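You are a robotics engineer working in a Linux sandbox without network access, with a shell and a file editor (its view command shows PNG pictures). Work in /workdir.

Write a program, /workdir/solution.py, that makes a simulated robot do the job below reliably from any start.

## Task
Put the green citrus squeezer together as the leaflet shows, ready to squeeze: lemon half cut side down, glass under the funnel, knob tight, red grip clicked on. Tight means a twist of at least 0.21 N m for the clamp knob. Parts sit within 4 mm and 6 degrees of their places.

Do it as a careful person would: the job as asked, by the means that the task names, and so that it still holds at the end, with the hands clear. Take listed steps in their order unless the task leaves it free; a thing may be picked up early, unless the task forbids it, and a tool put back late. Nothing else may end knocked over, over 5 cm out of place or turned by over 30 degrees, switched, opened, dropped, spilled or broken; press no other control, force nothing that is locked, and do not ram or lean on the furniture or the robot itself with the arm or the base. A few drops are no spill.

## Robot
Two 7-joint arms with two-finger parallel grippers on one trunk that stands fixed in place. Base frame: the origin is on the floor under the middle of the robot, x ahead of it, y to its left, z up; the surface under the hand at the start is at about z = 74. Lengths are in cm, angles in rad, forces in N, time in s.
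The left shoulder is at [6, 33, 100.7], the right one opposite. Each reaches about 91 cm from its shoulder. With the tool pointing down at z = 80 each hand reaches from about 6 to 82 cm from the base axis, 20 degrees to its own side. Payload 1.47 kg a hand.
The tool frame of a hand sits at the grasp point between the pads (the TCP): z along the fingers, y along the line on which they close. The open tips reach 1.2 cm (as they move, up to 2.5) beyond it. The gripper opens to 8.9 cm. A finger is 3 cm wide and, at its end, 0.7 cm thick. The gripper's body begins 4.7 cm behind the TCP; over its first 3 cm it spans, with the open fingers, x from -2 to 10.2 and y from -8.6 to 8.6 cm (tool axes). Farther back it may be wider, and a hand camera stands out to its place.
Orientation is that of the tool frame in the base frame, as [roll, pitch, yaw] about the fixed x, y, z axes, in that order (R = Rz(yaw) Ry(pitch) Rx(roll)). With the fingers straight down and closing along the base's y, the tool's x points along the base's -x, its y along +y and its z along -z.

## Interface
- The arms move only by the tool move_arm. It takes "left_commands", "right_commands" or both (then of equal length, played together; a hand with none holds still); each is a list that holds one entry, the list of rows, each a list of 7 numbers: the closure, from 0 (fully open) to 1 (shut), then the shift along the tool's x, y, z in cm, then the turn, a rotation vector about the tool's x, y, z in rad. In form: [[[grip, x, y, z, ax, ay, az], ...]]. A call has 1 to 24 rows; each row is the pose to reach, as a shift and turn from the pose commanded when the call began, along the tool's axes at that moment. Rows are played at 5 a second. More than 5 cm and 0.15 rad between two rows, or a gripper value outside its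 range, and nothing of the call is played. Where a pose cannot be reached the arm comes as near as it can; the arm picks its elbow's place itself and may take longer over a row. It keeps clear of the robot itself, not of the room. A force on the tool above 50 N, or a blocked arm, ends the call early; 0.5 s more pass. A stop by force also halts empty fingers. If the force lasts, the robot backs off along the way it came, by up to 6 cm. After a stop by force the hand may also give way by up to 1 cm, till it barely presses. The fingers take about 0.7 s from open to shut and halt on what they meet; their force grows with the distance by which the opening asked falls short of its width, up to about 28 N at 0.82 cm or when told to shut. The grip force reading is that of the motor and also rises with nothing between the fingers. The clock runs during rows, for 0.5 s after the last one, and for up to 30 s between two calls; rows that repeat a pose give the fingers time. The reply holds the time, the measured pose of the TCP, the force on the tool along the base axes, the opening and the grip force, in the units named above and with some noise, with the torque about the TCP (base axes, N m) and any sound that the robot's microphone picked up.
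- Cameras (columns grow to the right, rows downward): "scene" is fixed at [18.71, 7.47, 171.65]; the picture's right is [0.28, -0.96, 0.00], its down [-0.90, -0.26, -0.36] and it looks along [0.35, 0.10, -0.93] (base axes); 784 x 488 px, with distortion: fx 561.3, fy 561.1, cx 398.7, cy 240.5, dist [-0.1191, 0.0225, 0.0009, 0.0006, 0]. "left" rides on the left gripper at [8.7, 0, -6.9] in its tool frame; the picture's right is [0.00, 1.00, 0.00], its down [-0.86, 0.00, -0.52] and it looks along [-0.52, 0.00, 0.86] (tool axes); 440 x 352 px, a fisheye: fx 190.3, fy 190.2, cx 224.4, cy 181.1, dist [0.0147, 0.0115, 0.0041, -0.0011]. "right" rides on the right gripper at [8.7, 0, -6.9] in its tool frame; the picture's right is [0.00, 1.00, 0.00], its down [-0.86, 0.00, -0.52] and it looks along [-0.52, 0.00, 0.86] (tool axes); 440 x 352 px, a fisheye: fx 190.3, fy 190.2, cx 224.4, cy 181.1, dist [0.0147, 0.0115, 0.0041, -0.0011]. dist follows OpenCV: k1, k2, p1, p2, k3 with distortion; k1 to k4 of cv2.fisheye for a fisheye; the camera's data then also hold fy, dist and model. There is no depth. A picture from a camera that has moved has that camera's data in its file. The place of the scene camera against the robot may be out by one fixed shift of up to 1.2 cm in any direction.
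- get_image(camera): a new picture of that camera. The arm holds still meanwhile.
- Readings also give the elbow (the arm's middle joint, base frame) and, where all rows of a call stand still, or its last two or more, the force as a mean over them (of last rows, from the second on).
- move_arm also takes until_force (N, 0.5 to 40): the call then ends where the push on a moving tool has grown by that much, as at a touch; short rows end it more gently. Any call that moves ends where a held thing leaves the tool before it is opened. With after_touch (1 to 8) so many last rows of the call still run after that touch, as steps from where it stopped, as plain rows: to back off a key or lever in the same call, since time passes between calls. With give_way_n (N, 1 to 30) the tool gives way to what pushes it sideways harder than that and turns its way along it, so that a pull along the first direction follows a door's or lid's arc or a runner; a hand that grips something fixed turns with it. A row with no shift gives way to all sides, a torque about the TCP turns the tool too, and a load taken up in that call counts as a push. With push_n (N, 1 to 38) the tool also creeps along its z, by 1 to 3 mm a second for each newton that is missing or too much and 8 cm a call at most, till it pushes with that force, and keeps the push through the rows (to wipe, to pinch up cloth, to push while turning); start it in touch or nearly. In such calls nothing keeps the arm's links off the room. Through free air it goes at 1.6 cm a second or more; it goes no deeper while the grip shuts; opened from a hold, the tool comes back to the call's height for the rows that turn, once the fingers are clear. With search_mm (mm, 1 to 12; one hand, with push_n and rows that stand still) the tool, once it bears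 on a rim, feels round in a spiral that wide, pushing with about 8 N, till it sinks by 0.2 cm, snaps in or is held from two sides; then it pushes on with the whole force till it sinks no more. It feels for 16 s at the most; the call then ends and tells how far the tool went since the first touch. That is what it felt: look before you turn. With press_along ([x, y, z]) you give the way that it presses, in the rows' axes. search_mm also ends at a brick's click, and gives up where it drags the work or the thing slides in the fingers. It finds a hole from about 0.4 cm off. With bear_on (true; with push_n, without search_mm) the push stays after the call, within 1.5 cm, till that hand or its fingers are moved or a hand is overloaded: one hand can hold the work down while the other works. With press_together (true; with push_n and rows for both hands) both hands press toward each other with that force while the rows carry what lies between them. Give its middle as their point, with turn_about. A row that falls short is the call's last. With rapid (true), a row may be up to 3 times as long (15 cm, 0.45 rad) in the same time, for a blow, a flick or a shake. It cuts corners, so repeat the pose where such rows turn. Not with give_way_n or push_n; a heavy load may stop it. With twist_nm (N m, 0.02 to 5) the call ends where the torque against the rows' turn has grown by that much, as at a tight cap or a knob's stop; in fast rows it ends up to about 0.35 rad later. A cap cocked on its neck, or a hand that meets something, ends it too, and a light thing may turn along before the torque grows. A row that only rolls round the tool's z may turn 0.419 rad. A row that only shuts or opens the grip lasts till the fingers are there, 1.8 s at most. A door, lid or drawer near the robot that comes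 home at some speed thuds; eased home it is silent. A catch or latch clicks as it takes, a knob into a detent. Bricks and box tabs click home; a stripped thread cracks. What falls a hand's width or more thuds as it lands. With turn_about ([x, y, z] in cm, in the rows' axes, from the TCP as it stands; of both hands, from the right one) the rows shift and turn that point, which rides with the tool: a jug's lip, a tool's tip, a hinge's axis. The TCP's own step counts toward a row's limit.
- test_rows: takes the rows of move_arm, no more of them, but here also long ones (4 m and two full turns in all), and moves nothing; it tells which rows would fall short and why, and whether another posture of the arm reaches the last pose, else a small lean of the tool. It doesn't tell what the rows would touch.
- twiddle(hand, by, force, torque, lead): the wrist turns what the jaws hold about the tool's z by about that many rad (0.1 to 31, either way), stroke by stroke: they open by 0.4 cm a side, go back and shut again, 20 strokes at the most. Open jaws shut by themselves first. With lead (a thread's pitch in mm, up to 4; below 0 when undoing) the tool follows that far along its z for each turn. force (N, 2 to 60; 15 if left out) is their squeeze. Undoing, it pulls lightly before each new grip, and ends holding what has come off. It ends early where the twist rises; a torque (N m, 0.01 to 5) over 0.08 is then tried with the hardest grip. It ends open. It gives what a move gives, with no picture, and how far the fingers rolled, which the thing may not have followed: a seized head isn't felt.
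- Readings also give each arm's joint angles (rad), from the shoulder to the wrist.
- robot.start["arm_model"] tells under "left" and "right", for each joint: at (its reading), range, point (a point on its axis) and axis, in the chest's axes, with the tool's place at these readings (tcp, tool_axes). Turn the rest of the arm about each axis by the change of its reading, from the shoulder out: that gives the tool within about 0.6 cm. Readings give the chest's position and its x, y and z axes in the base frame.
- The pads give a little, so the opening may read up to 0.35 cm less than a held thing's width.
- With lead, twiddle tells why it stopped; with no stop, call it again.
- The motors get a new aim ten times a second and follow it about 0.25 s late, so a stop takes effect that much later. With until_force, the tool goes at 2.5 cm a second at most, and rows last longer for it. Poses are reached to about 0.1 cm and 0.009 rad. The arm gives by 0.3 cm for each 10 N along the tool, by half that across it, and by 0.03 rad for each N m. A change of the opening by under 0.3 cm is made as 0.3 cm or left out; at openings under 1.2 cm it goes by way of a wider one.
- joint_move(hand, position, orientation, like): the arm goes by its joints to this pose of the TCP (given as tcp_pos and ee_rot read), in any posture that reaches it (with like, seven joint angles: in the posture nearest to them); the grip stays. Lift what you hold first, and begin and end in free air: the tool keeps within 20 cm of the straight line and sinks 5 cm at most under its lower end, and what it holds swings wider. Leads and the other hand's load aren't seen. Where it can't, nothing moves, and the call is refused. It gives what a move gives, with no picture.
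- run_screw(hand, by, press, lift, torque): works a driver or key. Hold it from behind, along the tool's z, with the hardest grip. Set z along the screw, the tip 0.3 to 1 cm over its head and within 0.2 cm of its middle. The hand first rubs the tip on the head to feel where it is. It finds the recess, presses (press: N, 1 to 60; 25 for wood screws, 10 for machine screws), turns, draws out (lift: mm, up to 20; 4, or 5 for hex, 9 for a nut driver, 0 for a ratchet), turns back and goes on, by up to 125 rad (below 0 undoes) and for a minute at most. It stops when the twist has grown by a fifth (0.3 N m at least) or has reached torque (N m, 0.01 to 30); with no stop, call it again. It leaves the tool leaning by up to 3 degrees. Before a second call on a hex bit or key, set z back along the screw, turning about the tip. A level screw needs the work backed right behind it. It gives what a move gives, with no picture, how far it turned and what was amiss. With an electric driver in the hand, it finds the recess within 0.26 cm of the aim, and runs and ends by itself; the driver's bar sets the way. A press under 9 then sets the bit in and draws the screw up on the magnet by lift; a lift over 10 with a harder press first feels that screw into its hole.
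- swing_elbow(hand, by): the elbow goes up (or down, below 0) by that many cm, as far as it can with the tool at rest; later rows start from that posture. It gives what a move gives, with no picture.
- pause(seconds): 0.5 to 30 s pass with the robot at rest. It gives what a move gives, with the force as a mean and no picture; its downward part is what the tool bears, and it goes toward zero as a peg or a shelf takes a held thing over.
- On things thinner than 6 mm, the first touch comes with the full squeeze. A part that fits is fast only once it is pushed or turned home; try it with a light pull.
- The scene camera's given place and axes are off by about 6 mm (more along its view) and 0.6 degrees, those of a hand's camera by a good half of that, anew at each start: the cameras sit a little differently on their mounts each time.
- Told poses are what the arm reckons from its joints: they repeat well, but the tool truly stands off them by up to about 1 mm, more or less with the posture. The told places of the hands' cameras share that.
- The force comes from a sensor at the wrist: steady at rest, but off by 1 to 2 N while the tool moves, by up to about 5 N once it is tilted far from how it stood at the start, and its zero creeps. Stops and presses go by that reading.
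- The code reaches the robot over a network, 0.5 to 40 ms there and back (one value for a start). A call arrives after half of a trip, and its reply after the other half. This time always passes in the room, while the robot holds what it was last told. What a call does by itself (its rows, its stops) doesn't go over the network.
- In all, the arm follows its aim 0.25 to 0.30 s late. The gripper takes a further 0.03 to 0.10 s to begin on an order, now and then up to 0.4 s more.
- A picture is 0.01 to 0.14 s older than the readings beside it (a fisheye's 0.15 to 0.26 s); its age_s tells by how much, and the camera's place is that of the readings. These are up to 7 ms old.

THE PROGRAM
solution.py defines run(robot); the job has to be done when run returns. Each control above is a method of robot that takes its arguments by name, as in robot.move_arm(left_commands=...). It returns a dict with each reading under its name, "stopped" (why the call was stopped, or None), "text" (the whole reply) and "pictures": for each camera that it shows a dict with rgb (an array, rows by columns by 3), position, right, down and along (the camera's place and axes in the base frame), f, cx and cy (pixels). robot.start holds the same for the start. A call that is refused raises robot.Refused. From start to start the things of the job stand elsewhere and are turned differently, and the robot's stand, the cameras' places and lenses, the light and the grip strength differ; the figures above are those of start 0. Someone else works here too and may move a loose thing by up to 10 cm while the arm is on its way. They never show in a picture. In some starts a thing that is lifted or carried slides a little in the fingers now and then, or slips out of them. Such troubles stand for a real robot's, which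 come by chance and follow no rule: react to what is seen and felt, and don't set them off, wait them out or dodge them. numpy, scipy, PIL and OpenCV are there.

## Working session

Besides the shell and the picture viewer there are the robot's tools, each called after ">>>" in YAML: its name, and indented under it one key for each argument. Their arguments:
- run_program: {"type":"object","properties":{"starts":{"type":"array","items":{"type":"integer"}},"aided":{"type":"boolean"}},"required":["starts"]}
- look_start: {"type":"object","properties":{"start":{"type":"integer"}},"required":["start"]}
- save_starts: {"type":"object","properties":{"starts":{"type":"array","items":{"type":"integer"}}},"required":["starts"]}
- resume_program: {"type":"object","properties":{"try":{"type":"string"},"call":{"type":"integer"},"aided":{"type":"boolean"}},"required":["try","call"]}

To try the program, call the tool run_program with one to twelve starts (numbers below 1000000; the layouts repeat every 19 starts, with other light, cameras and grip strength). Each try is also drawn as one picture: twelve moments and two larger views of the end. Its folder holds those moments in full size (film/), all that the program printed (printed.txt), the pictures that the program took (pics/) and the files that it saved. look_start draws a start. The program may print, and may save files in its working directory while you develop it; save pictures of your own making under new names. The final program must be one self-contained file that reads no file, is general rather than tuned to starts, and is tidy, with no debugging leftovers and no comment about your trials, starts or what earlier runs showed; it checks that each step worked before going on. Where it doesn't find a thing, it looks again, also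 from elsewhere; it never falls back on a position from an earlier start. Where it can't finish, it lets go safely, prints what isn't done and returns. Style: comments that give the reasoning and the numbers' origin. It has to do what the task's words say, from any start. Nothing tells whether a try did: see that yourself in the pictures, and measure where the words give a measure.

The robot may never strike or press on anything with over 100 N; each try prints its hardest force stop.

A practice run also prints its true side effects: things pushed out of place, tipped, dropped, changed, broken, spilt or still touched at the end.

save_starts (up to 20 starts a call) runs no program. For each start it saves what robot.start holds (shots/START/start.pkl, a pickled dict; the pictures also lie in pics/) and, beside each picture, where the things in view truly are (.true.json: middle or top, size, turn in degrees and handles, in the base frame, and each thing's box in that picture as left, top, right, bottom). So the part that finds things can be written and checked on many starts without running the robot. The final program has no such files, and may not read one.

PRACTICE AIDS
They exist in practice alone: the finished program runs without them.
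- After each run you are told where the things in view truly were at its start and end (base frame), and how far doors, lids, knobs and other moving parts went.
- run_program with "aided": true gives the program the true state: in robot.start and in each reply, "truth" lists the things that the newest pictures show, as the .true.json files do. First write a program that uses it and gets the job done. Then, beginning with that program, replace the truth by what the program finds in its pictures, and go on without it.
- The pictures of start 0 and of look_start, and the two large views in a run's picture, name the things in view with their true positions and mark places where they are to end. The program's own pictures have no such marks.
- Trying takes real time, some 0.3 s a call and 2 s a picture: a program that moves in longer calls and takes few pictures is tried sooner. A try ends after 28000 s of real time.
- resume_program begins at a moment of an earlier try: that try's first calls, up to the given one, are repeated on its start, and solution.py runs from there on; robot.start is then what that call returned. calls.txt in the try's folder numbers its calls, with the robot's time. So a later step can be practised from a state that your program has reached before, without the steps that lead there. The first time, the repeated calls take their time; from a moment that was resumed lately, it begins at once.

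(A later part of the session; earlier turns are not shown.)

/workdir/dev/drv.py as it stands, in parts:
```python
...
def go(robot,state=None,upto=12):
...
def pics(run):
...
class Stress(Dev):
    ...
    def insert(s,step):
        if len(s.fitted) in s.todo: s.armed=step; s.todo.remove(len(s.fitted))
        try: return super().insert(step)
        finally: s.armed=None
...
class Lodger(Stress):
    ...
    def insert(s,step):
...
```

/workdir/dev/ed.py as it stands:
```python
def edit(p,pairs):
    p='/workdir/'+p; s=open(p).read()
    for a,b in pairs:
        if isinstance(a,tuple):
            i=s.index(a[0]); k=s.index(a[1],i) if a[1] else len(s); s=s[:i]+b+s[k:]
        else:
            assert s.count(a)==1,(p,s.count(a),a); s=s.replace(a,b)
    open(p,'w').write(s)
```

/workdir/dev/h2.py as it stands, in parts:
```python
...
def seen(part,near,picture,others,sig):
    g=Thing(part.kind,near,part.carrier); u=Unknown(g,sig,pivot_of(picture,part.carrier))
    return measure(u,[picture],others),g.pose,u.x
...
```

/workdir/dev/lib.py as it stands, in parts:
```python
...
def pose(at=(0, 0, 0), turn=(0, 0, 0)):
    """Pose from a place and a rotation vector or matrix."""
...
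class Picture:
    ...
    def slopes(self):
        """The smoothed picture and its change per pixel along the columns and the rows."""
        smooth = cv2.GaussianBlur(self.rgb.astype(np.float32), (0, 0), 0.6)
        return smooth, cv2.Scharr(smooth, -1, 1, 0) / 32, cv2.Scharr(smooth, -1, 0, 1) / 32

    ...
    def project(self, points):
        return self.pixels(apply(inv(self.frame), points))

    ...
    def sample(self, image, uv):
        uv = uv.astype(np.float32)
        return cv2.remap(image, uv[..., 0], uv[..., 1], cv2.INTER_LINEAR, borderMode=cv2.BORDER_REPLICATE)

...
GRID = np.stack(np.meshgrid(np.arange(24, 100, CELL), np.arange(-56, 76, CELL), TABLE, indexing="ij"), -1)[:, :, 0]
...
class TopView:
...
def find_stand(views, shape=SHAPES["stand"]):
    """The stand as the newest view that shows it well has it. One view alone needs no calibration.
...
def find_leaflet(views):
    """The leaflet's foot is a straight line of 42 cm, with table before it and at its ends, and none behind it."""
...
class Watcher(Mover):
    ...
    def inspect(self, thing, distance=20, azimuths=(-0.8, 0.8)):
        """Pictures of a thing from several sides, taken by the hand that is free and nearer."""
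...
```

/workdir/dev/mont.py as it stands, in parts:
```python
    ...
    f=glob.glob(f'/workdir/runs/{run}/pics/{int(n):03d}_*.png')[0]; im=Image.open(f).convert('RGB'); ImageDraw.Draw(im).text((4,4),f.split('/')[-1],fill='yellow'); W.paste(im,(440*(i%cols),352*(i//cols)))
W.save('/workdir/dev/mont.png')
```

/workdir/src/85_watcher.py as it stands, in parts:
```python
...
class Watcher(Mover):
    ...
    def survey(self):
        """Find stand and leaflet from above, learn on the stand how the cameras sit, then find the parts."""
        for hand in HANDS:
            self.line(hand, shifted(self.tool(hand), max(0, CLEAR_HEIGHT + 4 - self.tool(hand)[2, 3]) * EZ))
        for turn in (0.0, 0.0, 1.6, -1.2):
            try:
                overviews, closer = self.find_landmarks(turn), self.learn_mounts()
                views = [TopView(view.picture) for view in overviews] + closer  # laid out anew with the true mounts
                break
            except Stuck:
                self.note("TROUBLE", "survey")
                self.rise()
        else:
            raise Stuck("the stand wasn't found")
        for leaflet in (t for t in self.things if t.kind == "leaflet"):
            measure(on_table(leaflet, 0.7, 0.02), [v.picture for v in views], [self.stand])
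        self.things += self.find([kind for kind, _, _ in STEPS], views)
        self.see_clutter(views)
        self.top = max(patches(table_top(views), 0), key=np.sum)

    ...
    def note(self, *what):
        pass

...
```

```bash
cd /workdir && cat src/45_top.py
```

```text
# ---------------------------------------------------------------- finding
# A picture is laid out on the table's plane. The table is plain, so whatever
# differs from it there is a thing, and a shape's silhouette tells which.

CELL = 0.25
GRID = np.stack(np.meshgrid(np.arange(24, 100, CELL), np.arange(-56, 76, CELL), TABLE, indexing="ij"), -1)[:, :, 0]


def cell_of(point):
    return np.rint((np.asarray(point)[..., :2] - GRID[0, 0, :2]) / CELL).astype(int)


def grown(mask, cm):
    """The mask made wider by so many cm, or narrower below 0."""
    n = 2 * int(round(abs(cm) / CELL)) + 1
    change = cv2.dilate if cm > 0 else cv2.erode
    return change(mask.astype(np.uint8), cv2.getStructuringElement(cv2.MORPH_ELLIPSE, (n, n))) > 0


def patches(mask, least):
    """The connected parts of a mask that cover more than so many square cm."""
    labels = ndimage.label(mask)[0]
    return [labels == k for k in np.flatnonzero(np.bincount(labels.ravel()) * CELL ** 2 > least) if k]


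def cut(image, corner, size):
    """A window of a map, with zeros beyond the map's border."""
    move = np.float32([[1, 0, -corner[1]], [0, 1, -corner[0]]])
    return cv2.warpAffine(image, move, (int(size[1]), int(size[0])), flags=cv2.INTER_NEAREST)


def ramp(values, none, full):
    return np.clip((values - none) / (full - none), 0, 1).astype(np.float32)


def surface(colour, plain, sample):
    """Follow the light and shade of the surface that the sample cells show: its colour, and where it lies bare."""
    usual = np.median(colour[sample], 0)
    likely = bare = plain & (np.abs(colour - usual) < (0.6, 0.035, 0.05)).all(2)
    for _ in range(3):
        weight = bare.astype(np.float32)[..., None]
        ground = cv2.GaussianBlur(colour * weight, (0, 0), 8) + 0.002 * usual
        ground /= cv2.GaussianBlur(weight, (0, 0), 8)[..., None] + 0.002
        bare = likely & (np.abs(colour - ground) < (0.08, 0.02, 0.03)).all(2)
    return ground, bare


def paints(contrast, rough):
    """How well each cell fits each colour. The contrasts are logarithms; shadows darken the table by up to 0.3."""
    light, red, yellow = contrast.transpose(2, 0, 1)
    maps = dict(green=ramp(red, -0.09, -0.16), red=ramp(red, 0.2, 0.36), yellow=ramp(yellow, 0.2, 0.45))
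    grey = 1 - np.max(list(maps.values()), 0)
    maps["odd"] = np.max([ramp(light, -0.28, -0.45), ramp(light, 0.08, 0.16), ramp(red, -0.007, -0.016),
                          ramp(yellow, -0.014, -0.03), ramp(rough, 10, 18), 1 - grey], 0)
    maps["part"] = maps["odd"] - maps["green"]  # what also shows against the stand's foot
    maps["black"] = grey * ramp(light, -0.5, -0.78)
    maps["steel"] = grey * maps["odd"] * (1 - 0.4 * ramp(light, -0.8, -1.1))
    maps["clear"] = grey * ramp(red, -0.005, -0.013) * ramp(light, -0.45, -0.25) * ramp(yellow, -0.07, -0.04)
    return maps


class TopView:
    def __init__(self, picture):
        self.picture, self.eye = picture, picture.frame[:3, 3]
        uv, coarse = picture.project(GRID), GRID[::4, ::4]
        covered = picture.hidden(coarse.reshape(-1, 3), picture.loads).reshape(coarse.shape[:2])
        # Pixels per cm along the line of sight, where they are fewest.
        sharpness = picture.data["f"] * (self.eye[2] - TABLE) / ((GRID - self.eye) ** 2).sum(2)
        self.sharpness = np.float32(sharpness).clip(0, 9)
        self.seen = picture.inside(uv, 6) & (self.sharpness > 2.2) & ~grown(covered.repeat(4, 0).repeat(4, 1), 1)
        self.open = self.seen
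        smooth, dx, dy = picture.slopes
        rgb = picture.sample(smooth, uv) + 10
        r, g, b = np.log(rgb).transpose(2, 0, 1)
        colour = cv2.GaussianBlur(np.dstack([(r + g + b) / 3, r - g, g - b]), (0, 0), 0.8)
        rough = cv2.blur(picture.sample(np.sqrt((dx * dx + dy * dy).mean(2)), uv) / rgb.mean(2), (3, 3))
        # The work table is what most of the ground ahead of the robot shows.
        ahead = self.seen & (np.abs(GRID[..., :2] - (60, 20)) < (18, 42)).all(2)
        ahead = ahead if ahead.any() else ~ahead
        rough /= np.percentile(rough[ahead], 35) + 1e-6
        plain = self.seen & (rough < 2.2)
        ground, bare = surface(colour, plain, ahead & (rough < 2.2))
        # Its edge is a line that parts it from a floor of much the same colour, which shows only near the robot.
        self.table = np.zeros(self.seen.shape, bool)
        for cells in patches(grown(bare, -0.25), 100):
            self.table |= cells & (GRID[cells][:, 0].max() > 50)
        # A part may also stand on the paler table that joins it on the right; the leaflet, as pale, is all farther off.
        paler = plain & (colour[..., 0] > ground[..., 0] - 0.1) & (colour[..., 2] < ground[..., 2] - 0.06)
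        for cells in sorted((c for c in patches(paler, 100) if GRID[c][:, 0].min() < 60), key=np.sum)[-1:]:
            if GRID[cells][:, 1].mean() < 0:
                pale = surface(colour, plain & ~bare, cells)[0]
                nearer = ndimage.distance_transform_edt(~cells) < ndimage.distance_transform_edt(~self.table | cells)
                ground = np.where(nearer[..., None], pale, ground)
                self.table |= cells
        self.paints = {name: np.uint8(255 * paint) for name, paint in paints(colour - ground, rough).items()}

    def silhouette(self, shape, at):
        """The corner cell of a window round the shape, and the cells in it that the shape covers."""
        points = apply(at, shape.beads)
        reach = (self.eye[2] - TABLE) / np.maximum(self.eye[2] - points[:, 2:], 0.2 * (self.eye[2] - TABLE))
        cells = cell_of(self.eye + (points - self.eye) * reach)
        corner = np.clip(cells.min(0) - 9, 0, np.array(GRID.shape[:2]) - 1)
        end = np.maximum(cells.max(0) + 9, corner + 1)
        window, back = GRID[corner[0]:end[0], corner[1]:end[1]], inv(at)
        mask = shape.hides(apply(back, window.reshape(-1, 3)), apply(back, self.eye), 0)
        return corner, mask.reshape(window.shape[:2])

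    def explain(self, things, top):
        """Leave open only that part of the table's top which these things don't account for."""
        covered = np.zeros(self.seen.shape, bool)
        for thing in things:
            if thing.carrier is None and thing.kind != "other":
                shape = SILHOUETTES["glass"] if thing.kind == "glass" else thing.shape
                (i, j), mask = self.silhouette(shape, thing.pose)
                covered[i:i + mask.shape[0], j:j + mask.shape[1]] |= mask
        self.open = self.seen & top & ~grown(covered, 0.75)
        return self

    def worth(self, point, cells):
        """How good a view of this place these cells give, in pixels per cm."""
        return cut(self.sharpness * cells, cell_of(point) - 12, (25, 25)).mean()

    def overlap(self, kind, at, reach):
        """For each shift within reach (cells): the right colour in the silhouette, its area, that colour round it."""
        corner, mask = self.silhouette(SILHOUETTES[kind], at)
        size = np.array(mask.shape) + 2 * reach
        seen = cut(self.open.view(np.uint8), corner - reach, size).astype(np.float32)
        paint = cut(self.paints[PAINT.get(kind, "steel")], corner - reach, size) * seen / 255
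        rim = 0.3 * (grown(mask, 0.5) & ~mask) + (grown(mask, 1.75) & ~grown(mask, 0.5))
        # What can't be seen counts a little against the shape, so that it isn't found behind things.
        return [cv2.matchTemplate(image, np.float32(cells), cv2.TM_CCORR)
                for image, cells in ((paint, mask), (0.1 + 0.9 * seen, mask), (paint, rim))]


def table_top(views):
    """The cells of the tables, which stand square to the robot; one view alone may take some floor for table."""
    top = np.zeros(GRID.shape[:2], bool)
    agreed = np.sum([v.table for v in views], 0) > 0.4 * np.sum([v.seen for v in views], 0)
    for cells in patches(grown(agreed, -0.25), 150):
        columns = np.flatnonzero(cells.any(0))
        front = int(np.percentile(cells.argmax(0)[columns], 25))
        top[front:np.flatnonzero(cells.any(1))[-1], columns[0]:columns[-1]] = True
    return top


class Spot:
    """A patch of the table where something unexplained stands; slack is how far from its middle that may be."""

    def __init__(self, cells, maps, slack=1.5):
        self.cells, self.maps, self.slack, self.points = cells, maps, slack, GRID[cells]
        self.colours = {name: paint[cells].sum() * CELL ** 2 for name, paint in maps.items()}
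        self.middle = (self.points.min(0) + self.points.max(0)) / 2
        self.radius = np.linalg.norm(self.points - self.middle, axis=1).max()
        self.depths = CELL * ndimage.distance_transform_edt(cells)[cells]
        self.solid = self.depths.max() > 1.15  # thinner spots are shadows and the table's edge

    def pieces(self):
        """A wide spot is several things run together: pieces the size of the rod, round its thickest places."""
        left, pieces = self.depths * (self.radius > 5), []
        while left.max() > 0.45 and len(pieces) < 8:
            middle = self.points[left.argmax()]
            pieces.append(Spot(self.cells & (np.linalg.norm(GRID - middle, axis=2) < 6), self.maps, 4))
            left = left * (np.linalg.norm(self.points - middle, axis=1) > 5)
        return pieces


def spots(views, known, paint="odd"):
    """Patches that most views see covered: seen from elsewhere, a thing covers other table, but the same foot."""
    top = table_top(views)
    weights = [v.sharpness ** 2 * v.explain(known, top).open for v in views]
    total = 255 * (sum(weights) + 1e-3)
    mean = {name: sum(w * v.paints[name] for w, v in zip(weights, views)) / total for name in views[0].paints}
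    return [Spot(cells, mean) for cells in patches(grown(grown(grown(mean[paint] > 0.55, -0.25), 0.75), -0.5), 2)]


def placings(kind, spot, rest):
    """The ways in which a part may rest like that with its middle on a spot, and the step in yaw between them."""
    period = np.pi / 4 if kind == "knob" and on_end(rest) else np.pi if kind in (*LENGTHS, "rod") else 2 * np.pi
    count = 1 if spins(kind, rest) else int(np.ceil(period / (0.21 if kind == "rod" else 0.4)))
    poses = [yawed(k * period / count, TABLE * EZ) @ rest for k in range(count)]
    middle = SILHOUETTES[kind].ball[0]
    return [shifted(at, (spot.middle - apply(at, middle)) * (1, 1, 0)) for at in poses], period / count


def likeness(kind, at, views, reach):
    """The best overlap (0 to 1) of silhouette and colour within reach cm of the pose, and the pose that has it."""
    cells = int(reach / CELL)
    inside, area, round_it = np.sum([v.overlap(kind, at, cells) for v in views], 0)
    score = inside / (area + 1) * inside / (inside + round_it + 1)
    best = np.unravel_index(score.argmax(), score.shape)
    return float(score[best]), shifted(at, np.r_[(np.array(best) - cells) * CELL, 0])


def spun(kind, at, angle):
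    """A resting part turned about the upright through its middle."""
    return turned_about(at, apply(at, SILHOUETTES[kind].ball[0]), EZ * angle)


def fit(kind, rest, spot, views, known, propped=False):
    """The part that would explain a spot best, and how well: the overlap of its silhouette times its edges' support."""
    size, painted = SILHOUETTES[kind].ball[1], spot.colours[PAINT.get(kind, "steel")]
    least = 0.5 if propped else 1  # a neighbour may cover half of it
    if painted < 0.15 * least * size ** 2 or spot.radius < (0.8 if kind == "rod" else 0.35) * least * size:
        return 0.0, None
    worths = np.array([v.worth(spot.middle, v.open) for v in views])
    views = [views[i] for i in np.argsort(-worths)[:4] if worths[i] >= 0.5 * worths.max()]
    pictures = [v.picture for v in views]
    reach = min(abs(spot.radius - size) + spot.slack, 8)
    poses, step = placings(kind, spot, rest)
    rough = sorted((likeness(kind, at, views[:2], reach) for at in poses), key=lambda r: -r[0])
    found = [(0.0, None)]
    tried = rough if kind == "lemon" else rough[:3]  # its silhouette hardly tells which way it leans
    for at in [at for score, at in tried if score > max(0.3, 0.85 * rough[0][0])]:
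        turns = (0,) if spins(kind, rest) else np.arange(-2, 3) * step / 5
        thing = Thing(kind, max((likeness(kind, spun(kind, at, a), views, 1) for a in turns), key=lambda r: r[0])[1])
        if kind == "rod":
            edges = rod_ends(thing, pictures)
        if propped or may_lean(thing):
            edges = 0.8 * measure_afloat(thing, pictures, known)  # such freedom flatters a fit
        elif kind != "rod":
            edges = measure(on_table(thing, 0.3, step / 4), pictures, known)
        found.append((edges * likeness(kind, thing.pose, views, 0.25)[0], thing))
    return max(found, key=lambda f: f[0])


def rod_ends(rod, pictures):
    """Slide the rod, and turn it end for end, to where its middle line changes at its ends and at the collar's.

    Its long edges are of no use: the polished steel mirrors the table. Returns how clear the changes are (0 to 1).
    """
    along = np.arange(-25, 10 * ROD_LENGTH + 26) / 10
    strip = np.stack(np.meshgrid((0.0,), (-0.25, 0, 0.25), along, indexing="ij"), -1)[0]
    strip[..., 0] -= 0.35  # the top of the rod
    change = np.zeros(len(along))
    for picture in pictures:
        colour = np.log(picture.sample(picture.slopes[0], picture.project(apply(rod.pose, strip))) + 10)
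        step = np.linalg.norm(ndimage.gaussian_filter1d(colour, 2, axis=1, order=1), axis=2).mean(0)
        change += step / (step + 3 * np.median(step) + 1e-6) / len(pictures)
    marks = np.array([0, ROD_STUB, ROD_COLLAR, ROD_LENGTH])
    clear, slide, turned = max((np.interp(slide + ends, along, change).mean(), slide, turned)
                               for slide in np.arange(-10, 11) / 10
                               for turned, ends in enumerate((marks, ROD_LENGTH - marks)))
    rod.pose = shifted(rod.pose, slide * rod.pose[:3, 2] * (1, 1, 0))
    rod.pose = spun("rod", rod.pose, np.pi * turned)
    return clear


def identify(kinds, places, views, known, dropped):
    """Share the spots out among the wanted kinds so that the fits are best in sum; returns (score, thing) pairs."""
    fits = {}
    for kind in set(kinds):
        ways = rests(kind)[:None if dropped else 1]
        fits[kind] = [max((fit(kind, rest, spot, views, known) for rest in ways), key=lambda f: f[0])
                      for spot in places]
    table = np.array([[score for score, _ in fits[kind]] for kind in kinds]).reshape(len(kinds), len(places))
    shared = [fits[kinds[i]][j] for i, j in zip(*linear_sum_assignment(-table ** 2)) if table[i, j] > 0]
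    found = []
    for score, thing in sorted(shared, key=lambda f: -f[0]):
        if all(np.linalg.norm((thing.middle - t.middle)[:2]) > 2.5 for _, t in found):  # two spots, one thing
            found.append((score, thing))
    return found


def hole_vote(part, pictures, others):
    """Above 0 where the pictures show the part's hole at the end where its pose has it, below 0 where at the other."""
    ring, vote = np.array([heading(a) for a in np.arange(8) * np.pi / 4]), 0.0
    for picture, (z, outward) in product(pictures, ((0, -1), (LENGTHS[part.kind], 1))):
        points = apply(part.pose, np.stack([0.25 * ring, 0.88 * ring]) + z * EZ)
        ray, uv = picture.frame[:3, 3] - points.mean((0, 1)), picture.project(points)
        sharpness = picture.data["f"] * outward * (part.pose[:3, 2] @ ray) / (ray @ ray)
        hidden = picture.hidden(points.reshape(-1, 3), [t for t in others if t is not part]).any()
        if sharpness > 1.5 and picture.inside(uv).all() and not hidden:
            middle, wall = np.median(picture.sample(picture.slopes[0], uv)[..., 0], 1)
            vote += outward * sharpness ** 2 * (middle / (wall + 1) - 0.77)  # a hole has 0.3 to 0.7 of the wall's light
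    return vote


def face(part, pictures, others):
    """Turn a part's pose end for end if the pictures say so; tells whether it did."""
    wrong = hole_vote(part, pictures, others) < 0
    if wrong:
        part.pose = part.pose @ end_for_end(part.kind)
    return wrong


def find_lodged(kind, views, known):
    """The best score and part of that kind among those that lie on the stand's foot or lean on a known thing."""
    skins = cKDTree(np.vstack([apply(t.pose, t.shape.skin) for t in known if t.carrier is None]))
    bare = [Thing("column", t.pose, shape=COLUMN) if t.kind == "stand" else t for t in known]
    places = [spot for spot in spots(views, bare, "part")
              if skins.query(spot.points)[0].min() < 2.5 or kind == "lemon"]  # it also stays on any bump of its rind
    found = [(0.0, None)]
    for score, part in (fit(kind, rest, spot, views, known, True) for spot in places for rest in lodgings(kind)):
        if part:  # its lowest end has to rest on something
            skin = apply(part.pose, part.shape.skin)
            lowest = skin[:, 2].min()
            if abs(lowest - TABLE) < 0.45 or skins.query(skin[skin[:, 2] < lowest + 0.6])[0].min() < 0.55:
                found.append((score, part))
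    return max(found, key=lambda f: f[0])


def find_parts(kinds, views, known, dropped):
    """The scores of the parts that are found, by part.

    Once a part is accounted for, one close beside it has a spot of its own; in the last round spots are cut up.
    """
    found, left = {}, list(kinds)
    for cut_up in (False, False, True):
        places = spots(views, known + list(found)) if left else []
        places = [piece for spot in places for piece in spot.pieces()] if cut_up else places
        for score, part in identify(left, places, views, known + list(found), dropped):
            if score > (0.3 if cut_up else 0.25) * CLEARNESS[part.kind]:
                found[part] = score
                left.remove(part.kind)
    for kind, flat in [(part.kind, part) for part in found] + [(kind, None) for kind in left] if dropped else ():
        others, pictures = known + [p for p in found if p is not flat], [view.picture for view in views]
        score, part = find_lodged(kind, views, others)
        to_beat = 1.2 * support(flat, pictures, others)[0] if flat else 0.45 * CLEARNESS[kind]
        if score > 0.25 * CLEARNESS[kind] and support(part, pictures, others)[0] > to_beat:
            found.pop(flat, None)
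            found[part] = score
    return found


def clutter(views, known):
    """Whatever else stands about, as heaps that are the higher the wider they are."""
    heaps, skins = Shape(), cKDTree(np.vstack([apply(t.pose, t.shape.skin)[:, :2] for t in known]))
    for spot in spots(views, known):
        if spot.solid and np.median(skins.query(spot.points[:, :2])[0]) > 2:  # nearer than that it is a thing's shadow
            heaps.skin = np.vstack([heaps.skin, spot.points + np.minimum(1 + 3.4 * spot.depths, 11)[:, None] * EZ])
    heaps.points = np.zeros((1, 3))
    return Thing("other", np.eye(4), shape=heaps)


def find_stand(views, shape=SHAPES["stand"]):
    """The stand as the newest view that shows it well has it. One view alone needs no calibration.

    Parts on the stand cover half its green foot, so the colour only proposes places and the edges decide.
    """
    for view in views[::-1]:
        found = [(0.0, None)]
        for spot in (s for s in spots([view], []) if s.colours["green"] > 25):
            poses, step = placings("stand", spot, np.eye(4))
            rough = sorted((likeness("stand", at, [view], 8) for at in poses), key=lambda r: -r[0])
            for _, at in rough[:8]:
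                stand = Thing("stand", at, shape=shape)
                for shift, turn in ((0.8, step / 3), (0.3, step / 8)):
                    edges = measure(on_table(stand, shift, turn), [view.picture], [])
                if likeness("stand", stand.pose, [view], 0.25)[0] > 0.7 * rough[0][0] > 0.15:
                    found.append((edges, stand))
        score, stand = max(found, key=lambda f: f[0])
        if score > 0.48:
            return Thing("stand", stand.pose)
    return None


def find_leaflet(views):
    """The leaflet's foot is a straight line of 42 cm, with table before it and at its ends, and none behind it."""
    table = grown(np.any([v.table for v in views], 0), 0.75)
    covered = np.float32(np.any([v.seen for v in views], 0) * np.where(table, -1, 1))
    x, y = np.meshgrid(np.arange(-56, 57) * CELL, np.arange(-112, 113) * CELL, indexing="ij")
    found = []
    for yaw in np.radians(np.arange(-20, 21, 2)):
        deep, wide = x * np.cos(yaw) + y * np.sin(yaw), np.abs(y * np.cos(yaw) - x * np.sin(yaw))
        zones = ((deep > 0) & (deep < 7) & (wide < 21), (deep < 0) & (deep > -3) & (wide < 21),
                 (deep > 0) & (deep < 4) & (wide > 21) & (wide < 26))
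        pattern = sum(share * zone / zone.sum() for share, zone in zip((0.5, -0.3, -0.2), zones))
        score = cv2.filter2D(covered, -1, np.float32(pattern), borderType=cv2.BORDER_CONSTANT)
        best = np.unravel_index(score.argmax(), score.shape)
        found.append((score[best], yaw, *GRID[best][:2]))
    score, yaw, x, y = max(found)
    leaflet = Thing("leaflet", yawed(yaw, (x, y, TABLE)))
    edges = measure(on_table(leaflet, 0.5, 0.015), [v.picture for v in views], [])
    return leaflet if score > 0.62 and edges > 0.18 else None
```

```bash
cd /workdir && cat dev/stub.py dev/mk.sh dev/rec.py && python3 - <<'E'
import sys; sys.path.insert(0,'dev')
from ed import edit
edit('src/85_watcher.py',[('''            except Stuck:
                self.note("TROUBLE", "survey")
''','''            except Stuck:
                self.note("TROUBLE", "survey", repr(__import__("sys").exc_info()[1]))
''')])
E
dev/mk.sh; cat > solution.py <<'E'
import os
os.environ['OMP_NUM_THREADS']=os.environ['OPENBLAS_NUM_THREADS']='1'
import sys; sys.path.insert(0,'/workdir/dev')
from drv import *
def run(robot): go(robot,None,0)
E
```

```text
import os
os.environ['OMP_NUM_THREADS']=os.environ['OPENBLAS_NUM_THREADS']='1'
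import sys; sys.path.insert(0,'/workdir/dev')
from drv import *
def run(robot): go(robot)
#!/bin/bash
cd /workdir; cat src/*.py > dev/lib.py
from aid import *
class Counter:
    def __init__(s,r,n=0): s.r=r; s.n=n; s.start=r.start; s.Refused=r.Refused; s.truth=r.start.get('truth'); s.real=0
    def __getattr__(s,k):
        f=getattr(s.r,k)
        def g(**a):
            s.n+=1; t=time.time(); x=f(**a); s.real+=time.time()-t
            if 'truth' in x and k=='get_image': s.truth=x['truth']
            return x
        return g
def entry(b,p,tag=''):
    return dict(tag=tag,cam=p.camera.name,pic=p.data,read={k:v for k,v in b.reply.items() if k not in('pictures','arm_model','text','truth')},truth=b.robot.truth,things=[(t.kind,t.pose.copy(),t.carrier) for t in b.things if t.kind in SHAPES])
def load(run):
    d=pickle.load(open(f'/workdir/runs/{run}/log.pkl','rb'))
    class R: start=d['start']
    b=Mover(R); P=[]
    for e in [e for e in d['log'] if e['cam']!='scene']:
        b.reply=e['read']
        p=Picture(e['pic'],b.cameras[e['cam']],{h:b.tool(h) for h in HANDS},{h:b.gap(h) for h in HANDS},{h:b.whole_arm(h) for h in HANDS})
        p.tag=e['tag']; p.truth=e['truth']; p.read=e['read']; p.things=[Thing(*t) for t in e['things']]; p.extra=e.get('extra'); P.append(p)
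    b.truth=[]
    for t in [t for p in P for t in p.truth or []]:
        if not any(u['name']==t['name'] and np.linalg.norm(np.subtract(u['centre'],t['centre']))<1 for u in b.truth): b.truth.append(t)
    return b,P
SURVEY=['021_start0','021_start1']+[f'022_start{s}' for s in range(21,33)]+[f'023_start{s}' for s in range(33,38)]
```

>>> run_program:
  starts: [150]
  aided: true

```text
start 150: the program ran to its end; ended at 314 s after 107 calls; force stops 0; side effects: none; picture: runs/084_start150/film.png
truly, at the start (base frame, cm): squeezer stand middle [54.9, 0.3, 85.8], turned -91.0 degrees; drip dish middle [45.2, 17.7, 74.7], turned -160.0 degrees; juice glass middle [44.5, 35.8, 76.8], turned -108.0 degrees; spacer sleeve middle [44.3, -10.2, 76.4], turned 16.0 degrees; spacer sleeve middle [35.4, 2.4, 76.4], turned -128.0 degrees; funnel bracket middle [64.7, 29.9, 74.9], turned 16.0 degrees; juice funnel middle [63.3, 13.7, 76.2], turned 37.0 degrees; round strainer middle [35.6, -32.1, 74.8], turned 101.0 degrees; small lemon half middle [64.6, -11.4, 75.7], turned 93.0 degrees; squeezer head middle [46.2, -25.1, 78.1], turned -163.0 degrees; lever rod middle [71.3, -28.1, 74.7], turned 104.0 degrees; clamp knob middle [52.2, -13.3, 75.0], turned -111.0 degrees; lever grip middle [58.4, -17.7, 75.2], turned 31.0 degrees
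truly, at the end (base frame, cm): squeezer stand middle [54.9, 0.3, 85.8], turned -91.0 degrees; drip dish middle [45.2, 17.7, 74.7], turned -160.0 degrees; juice glass middle [44.5, 35.8, 76.8], turned -108.0 degrees; spacer sleeve middle [44.3, -10.2, 76.4], turned 16.0 degrees; spacer sleeve middle [35.4, 2.4, 76.4], turned -128.0 degrees; funnel bracket middle [64.7, 29.9, 74.9], turned 16.0 degrees; juice funnel middle [63.3, 13.7, 76.2], turned 37.0 degrees; round strainer middle [35.6, -32.1, 74.8], turned 101.0 degrees; small lemon half middle [64.6, -11.4, 75.7], turned 93.0 degrees; squeezer head middle [46.2, -25.1, 78.1], turned -163.0 degrees; lever rod middle [71.3, -28.1, 74.7], turned 104.0 degrees; clamp knob middle [52.2, -13.3, 75.0], turned -111.0 degrees; lever grip middle [58.4, -17.7, 75.2], turned 31.0 degrees; mill paddle middle [40.2, 56.0, 78.7], turned -90.0 degrees; crank knob middle [41.2, 45.5, 75.6], turned -90.0 degrees; thumb nut middle [50.2, 52.0, 74.6], turned -90.0 degrees
16 survey survey Stuck("the stand isn't in sight with the leaflet behind it")
26 survey survey Stuck("the stand isn't in sight with the leaflet behind it")
['dish not fitted', 'glass not fitted'] 313.5 cpu 49
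```

```bash
cd /workdir && export OMP_NUM_THREADS=1 OPENBLAS_NUM_THREADS=1 && cat runs/084_start150/notes.txt | head -20; cat > dev/n1.py <<'E'
from drv import *
import lib,inspect
b,P=pics('084_start150')
src=inspect.getsource(lib.find_leaflet).replace('    return leaflet if','    print("leaflet",round(score,2),round(edges,2),np.degrees(yaw).round(),x,y)\n    return leaflet if')
exec(src,lib.__dict__)
ims=[]
for ks in ([1,2,3,4],[5,6,7,8],[9,10,11,12]):
    V=[TopView(P[k]) for k in ks]
    s=find_stand(V); print(ks,s and s.pose[:3,3]); lib.find_leaflet(V)
    if ks[0]!=5:
      for v in V:
        rgb=v.picture.sample(v.picture.slopes[0],v.picture.project(GRID)).clip(0,255)*v.seen[...,None]
        rgb[v.table]*=(0.6,1,0.6); ims.append(rgb[::-1,::-1].astype(np.uint8))
m=np.vstack([np.hstack(ims[i:i+2]) for i in range(0,8,2)]); cv2.imwrite('/workdir/dev/mont.png',m[...,::-1])
E
cd dev && python3 n1.py
```

```text
  16 p4       36 TROUBLE survey Stuck("the stand isn't in sight with the leaflet behind it")
  26 p8       56 TROUBLE survey Stuck("the stand isn't in sight with the leaflet behind it")
  62 p20     159 calibrated [0.68 0.66 0.75 0.67 0.68 0.56 0.75 0.64]
 105 p34     298 found stand leaflet lemon grip sleeve sleeve knob head dish strainer rod bracket funnel other
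 105 p34     298 == state 0 call 105 cpu 49
[1, 2, 3, 4] [59.822  0.168 73.99 ]
leaflet 0.64 0.14 -14.0 83.25 -19.75
[5, 6, 7, 8] [59.779  0.114 73.999]
leaflet 0.6 0.1 16.0 45.25 4.75
[9, 10, 11, 12] [59.327  0.137 74.041]
leaflet 0.92 0.53 4.0 75.0 3.5
```

View /workdir/dev/mont.png

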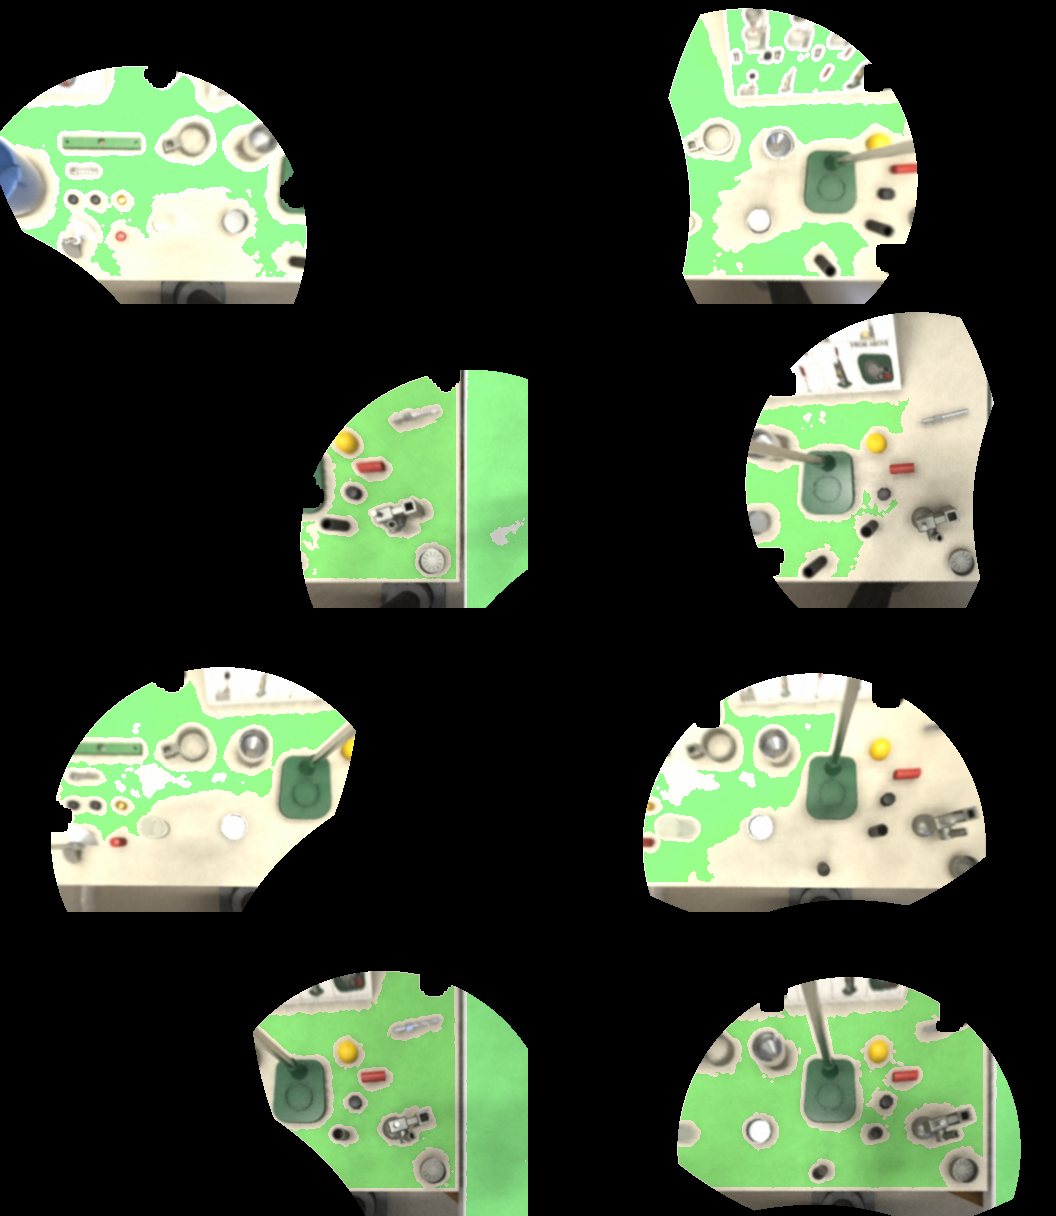

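```bash
cd /workdir/dev && export OMP_NUM_THREADS=1 OPENBLAS_NUM_THREADS=1 && cat > n2.py <<'E'
from drv import *
b,P=pics('084_start150')
for k,p in P.items():
    v=TopView(p); rgb=p.sample(p.data['rgb'].astype(np.float32),p.project(GRID)); a=v.seen&(np.abs(GRID[...,:2]-(55,10))<(18,42)).all(2)
    print(k,p.camera.name,np.median(rgb[a],0),(rgb[a]>250).mean(0).round(2),round(v.table[a].mean(),2))
ks=[1,2,4,9,10,21,22,23,24,29,30,31]
m=np.vstack([np.hstack([P[k].data['rgb'] for k in ks[i:i+3]]) for i in range(0,12,3)]); cv2.imwrite('/workdir/dev/mont.png',m[...,::-1])
E
python3 n2.py; cat ../src/40_vision.py | head -120
```

```text
1 left [254.5   254.42  246.324] [0.84 0.82 0.42] 0.43
2 left [254.188 253.577 225.976] [0.73 0.62 0.21] 0.34
3 right [235.747 225.165 200.265] [0.12 0.03 0.  ] 0.57
4 right [229.617 219.375 194.746] [0.34 0.24 0.  ] 0.29
5 left [254.336 253.887 228.375] [0.77 0.66 0.14] 0.33
6 left [254.375 254.18  236.789] [0.77 0.73 0.35] 0.38
7 right [218.224 208.322 185.238] [0.01 0.   0.  ] 0.58
8 right [214.594 204.938 181.734] [0.11 0.01 0.  ] 0.56
9 left [254.062 253.094 223.043] [0.68 0.57 0.04] 0.29
10 left [252.25  240.889 208.965] [0.53 0.4  0.03] 0.22
11 right [211.562 201.574 178.929] [0. 0. 0.] 0.54
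12 right [220.266 209.93  186.066] [0.01 0.01 0.01] 0.59
13 right [221.842 211.844 188.375] [0.23 0.12 0.  ] 0.56
14 right [223.75  213.244 188.703] [0.02 0.   0.  ] 0.53
15 right [228.649 218.212 193.588] [0.14 0.02 0.01] 0.57
16 right [216.598 206.438 181.543] [0.07 0.   0.  ] 0.52
17 left [253.664 252.562 223.234] [0.6  0.53 0.25] 0.29
18 left [253.594 248.281 214.865] [0.6  0.48 0.13] 0.17
19 left [253.969 252.661 220.581] [0.65 0.55 0.2 ] 0.25
20 left [254.141 254.041 248.031] [0.69 0.66 0.47] 0.46
21 left [254.02  253.578 229.872] [0.67 0.6  0.15] 0.37
22 left [253.824 252.959 222.938] [0.64 0.55 0.03] 0.34
23 right [198.797 189.078 167.559] [0. 0. 0.] 0.45
24 right [194.25  185.559 164.321] [0. 0. 0.] 0.61
25 left [254.344 254.221 246.969] [0.78 0.74 0.46] 0.46
26 left [254.375 254.302 242.722] [0.79 0.77 0.36] 0.41
27 right [227.812 216.75  192.583] [0.03 0.   0.  ] 0.74
28 right [236.    224.606 199.144] [0.14 0.02 0.  ] 0.53
29 left [254.578 254.549 254.355] [0.9  0.89 0.83] 0.65
30 left [254.562 254.42  254.078] [0.85 0.81 0.71] 0.55
31 left [254.266 254.272 253.72 ] [0.72 0.71 0.63] 0.42
32 left [254.531 254.375 249.906] [0.86 0.8  0.5 ] 0.49
33 right [nan nan nan] [nan nan nan] nan
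34 right [nan nan nan] [nan nan nan] nan


# ---------------------------------------------------------------- seeing
# A thing is measured by laying its outline over pictures and moving it until
# the outline sits on the pictures' edges.

class Camera:
    def __init__(self, name):
        self.name = name
        self.fix = np.eye(4)  # where the camera truly sits, seen from its told pose


class Picture:
    def __init__(self, data, camera, tools, gaps, arms):
        self.camera, self.data, self.gaps, self.arms = camera, data, dict(gaps), arms
        axes = np.array([data["right"], data["down"], data["along"]]).T
        self.told = pose(data["position"], Rotation.from_matrix(axes).as_matrix())
        self.tools = {**tools, camera.name: self.told @ inv(CAMERA_MOUNT)}
        self.rgb, self.loads = np.asarray(data["rgb"]), []

    @property
    def frame(self):
        return self.told @ self.camera.fix

    @property
    @lru_cache(10)
    def slopes(self):
        """The smoothed picture and its change per pixel along the columns and the rows."""
        smooth = cv2.GaussianBlur(self.rgb.astype(np.float32), (0, 0), 0.6)
        return smooth, cv2.Scharr(smooth, -1, 1, 0) / 32, cv2.Scharr(smooth, -1, 0, 1) / 32

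    def pixels(self, c):
        """Pixels of points given in the camera's own axes, by OpenCV's fisheye model."""
        d, r = self.data, np.hypot(c[..., 0], c[..., 1]) + 1e-9
        t = np.arctan2(r, c[..., 2])
        scale = t * np.polyval([*d["dist"][3::-1], 1], np.minimum(t * t, 2)) / r
        return np.stack([d["f"] * c[..., 0] * scale + d["cx"], d["fy"] * c[..., 1] * scale + d["cy"]], -1)

    def project(self, points):
        return self.pixels(apply(inv(self.frame), points))

    def inside(self, uv, border=3):
        rows, columns = self.rgb.shape[:2]
        framed = (np.abs(uv - (columns / 2, rows / 2)) < (columns / 2 - border, rows / 2 - border)).all(-1)
        radius = np.linalg.norm(uv - (self.data["cx"], self.data["cy"]), axis=-1)
        return framed & (radius < 1.12 * self.data["f"] - border)  # the lens lights a circle only

    def placed(self, thing):
        return thing.pose if thing.carrier is None else self.tools[thing.carrier] @ thing.pose

    def hidden(self, points, things=(), fingers=True):
        """Which points (base frame) lie behind other things or behind the robot."""
        eye = self.frame[:3, 3]
        covers = [(t.shape, self.placed(t)) for t in things]
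        if fingers:
            covers += [(hand_shape(round(self.gaps[h], 1)), self.tools[h]) for h in HANDS]
        out = np.zeros(len(points), bool)
        for shape, at in covers:
            back = inv(at)
            out |= shape.hides(apply(back, points), apply(back, eye), -0.06)
        for middle, radius in ((b[:3], b[3]) for b in self.arms[other(self.camera.name)] if b[3] > 2):
            rays = eye - points
            t = np.clip(((middle - points) * rays).sum(1) / (rays * rays).sum(1), 0, 1)
            out |= np.linalg.norm(points + t[:, None] * rays - middle, axis=1) < radius
        return out

    def sample(self, image, uv):
        uv = uv.astype(np.float32)
        return cv2.remap(image, uv[..., 0], uv[..., 1], cv2.INTER_LINEAR, borderMode=cv2.BORDER_REPLICATE)

    def edges_across(self, uv, normals, reach):
        """Edges met along each normal: offsets in half pixels, their quality (0 to 1) and their exact offsets."""
        steps = np.arange(-np.ceil(reach) - 2, np.ceil(reach) + 2.1, 0.5)
        tangents = np.c_[-normals[:, 1], normals[:, 0]]
        line = uv[:, None] + steps[:, None] * normals[:, None]
        smooth, dx, dy = (sum(self.sample(image, line + k * tangents[:, None]) for k in (-1.3, 0, 1.3)) / 3
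                          for image in self.slopes)
        nx, ny = normals.T[:, :, None, None]
        across, along = np.linalg.norm(dx * nx + dy * ny, axis=2), np.linalg.norm(dy * nx - dx * ny, axis=2)
        before, after = np.roll(across, 1, 1), np.roll(across, -1, 1)
        peak = (across > before) & (across >= after)
        peak[:, [0, -1]] = False
        # An edge counts by its contrast over the grain, by running the right way,
        # and less beside a stronger one, where sharpening draws a false edge.
        quality = across ** 2 / (across ** 2 + (1.5 + 0.015 * smooth.mean(2)) ** 2)
        quality *= (across ** 2 / (across ** 2 + along ** 2 + 1e-6)) ** 2
        quality *= np.sqrt(across / (ndimage.maximum_filter1d(across, 11, axis=1) + 1e-6))
        exact = steps + 0.25 * np.clip((before - after) / (before - 2 * across + after - 1e-6), -2, 2)
        return steps, quality * peak, exact


class Sighting:
    """The visible outline of one thing in one picture, and how it moves with the thing and the camera."""

    def __init__(self, thing, picture, others):
        self.thing, self.picture = thing, picture
        at = picture.placed(thing)
        points, tangents, weights = thing.shape.outline(apply(inv(at), picture.frame[:3, 3]))
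        world = apply(at, points)
        uv = picture.project(world)
        drawn = (picture.project(world + 0.01 * tangents @ at[:3, :3].T) - uv) / 0.01
        keep = picture.inside(uv) & ~picture.hidden(world, [t for t in others if t is not thing], thing.kind != "hand")
        self.points, self.uv = points[keep], uv[keep]
        self.normals = unit(np.c_[-drawn[keep, 1], drawn[keep, 0]])
        # Points that crowd within two pixels of each other share their evidence.
        self.weights = weights[keep] * np.minimum(1, np.linalg.norm(drawn[keep], axis=1) * thing.shape.step / 2)

    def linearised(self, pivot):
        """Pixels now, and their change along the normals with small moves of thing (about pivot) and camera."""
        picture, thing = self.picture, self.thing
        view = inv(picture.frame) @ picture.placed(thing) @ inv(thing.pose) @ pivot
        local = apply(inv(pivot) @ thing.pose, self.points)
        c = apply(view, local)
        uv = picture.pixels(c)
        rate = np.stack([((picture.pixels(c + 1e-3 * e) - uv) * self.normals).sum(1) / 1e-3 for e in np.eye(3)], 1)
        turned = rate @ view[:3, :3]
        return uv, np.c_[turned, np.cross(local, turned)], -np.c_[rate, np.cross(c, rate)]


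class Unknown:
numpy/_core/fromnumeric.py:3860: RuntimeWarning: Mean of empty slice.
  return _methods._mean(a, axis=axis, dtype=dtype,
numpy/_core/_methods.py:136: RuntimeWarning: invalid value encountered in divide
  ret = um.true_divide(
/workdir/dev/n2.py:5: RuntimeWarning: Mean of empty slice.
  print(k,p.camera.name,np.median(rgb[a],0),(rgb[a]>250).mean(0).round(2),round(v.table[a].mean(),2))
numpy/_core/_methods.py:144: RuntimeWarning: invalid value encountered in scalar divide
  ret = ret.dtype.type(ret / rcount)
```

View /workdir/dev/mont.png

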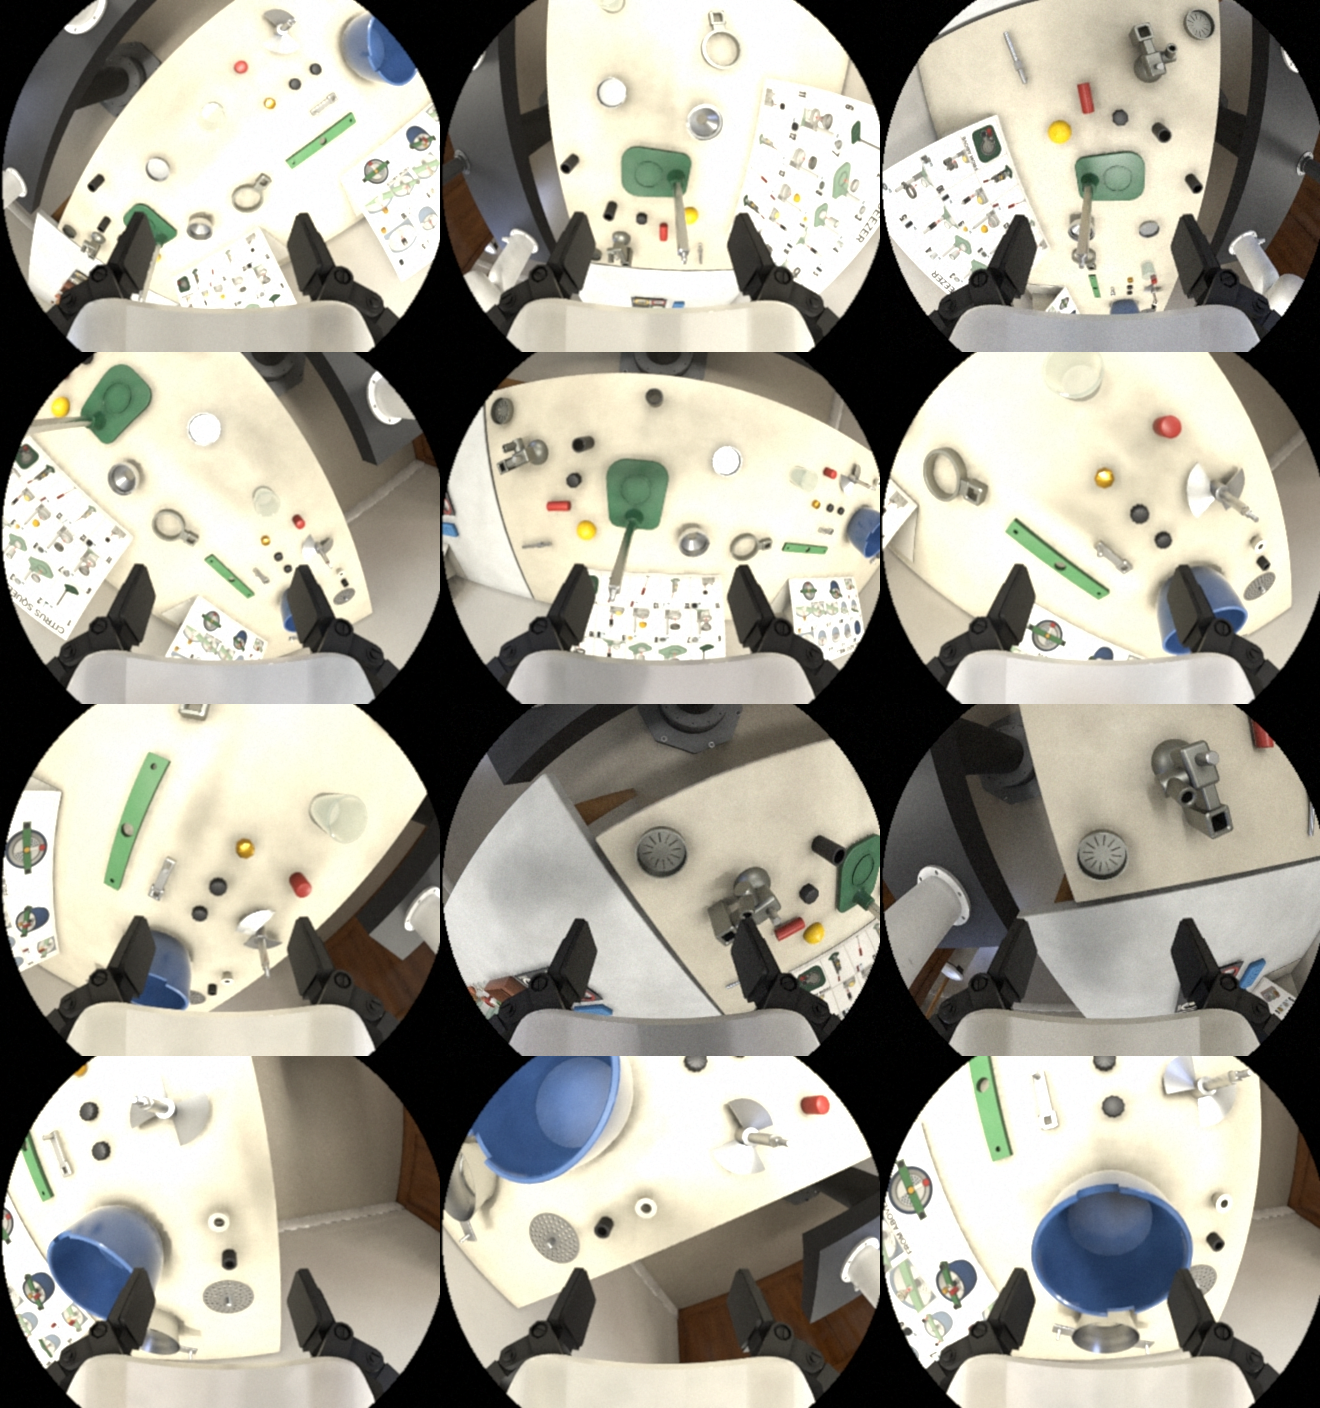

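>>> save_starts:
  starts: [150,1001,1002,1003,1004,1005,1006,1007,1008,1009,1010,1011,1012,1013,1014,1015,1016,1017,1018,1019]

```text
shots/150: start.pkl, pics/000_scene.true.json, pics/000_right.true.json, pics/000_left.true.json
shots/1001: start.pkl, pics/000_scene.true.json, pics/000_right.true.json, pics/000_left.true.json
shots/1002: start.pkl, pics/000_scene.true.json, pics/000_right.true.json, pics/000_left.true.json
shots/1003: start.pkl, pics/000_scene.true.json, pics/000_right.true.json, pics/000_left.true.json
shots/1004: start.pkl, pics/000_scene.true.json, pics/000_right.true.json, pics/000_left.true.json
shots/1005: start.pkl, pics/000_scene.true.json, pics/000_right.true.json, pics/000_left.true.json
shots/1006: start.pkl, pics/000_scene.true.json, pics/000_right.true.json, pics/000_left.true.json
shots/1007: start.pkl, pics/000_scene.true.json, pics/000_right.true.json, pics/000_left.true.json
shots/1008: start.pkl, pics/000_scene.true.json, pics/000_right.true.json, pics/000_left.true.json
shots/1009: start.pkl, pics/000_scene.true.json, pics/000_right.true.json, pics/000_left.true.json
shots/1010: start.pkl, pics/000_scene.true.json, pics/000_right.true.json, pics/000_left.true.json
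shots/1011: start.pkl, pics/000_scene.true.json, pics/000_right.true.json, pics/000_left.true.json
shots/1012: start.pkl, pics/000_scene.true.json, pics/000_right.true.json, pics/000_left.true.json
shots/1013: start.pkl, pics/000_scene.true.json, pics/000_right.true.json, pics/000_left.true.json
shots/1014: start.pkl, pics/000_scene.true.json, pics/000_right.true.json, pics/000_left.true.json
shots/1015: start.pkl, pics/000_scene.true.json, pics/000_right.true.json, pics/000_left.true.json
shots/1016: start.pkl, pics/000_scene.true.json, pics/000_right.true.json, pics/000_left.true.json
shots/1017: start.pkl, pics/000_scene.true.json, pics/000_right.true.json, pics/000_left.true.json
shots/1018: start.pkl, pics/000_scene.true.json, pics/000_right.true.json, pics/000_left.true.json
shots/1019: start.pkl, pics/000_scene.true.json, pics/000_right.true.json, pics/000_left.true.json
```

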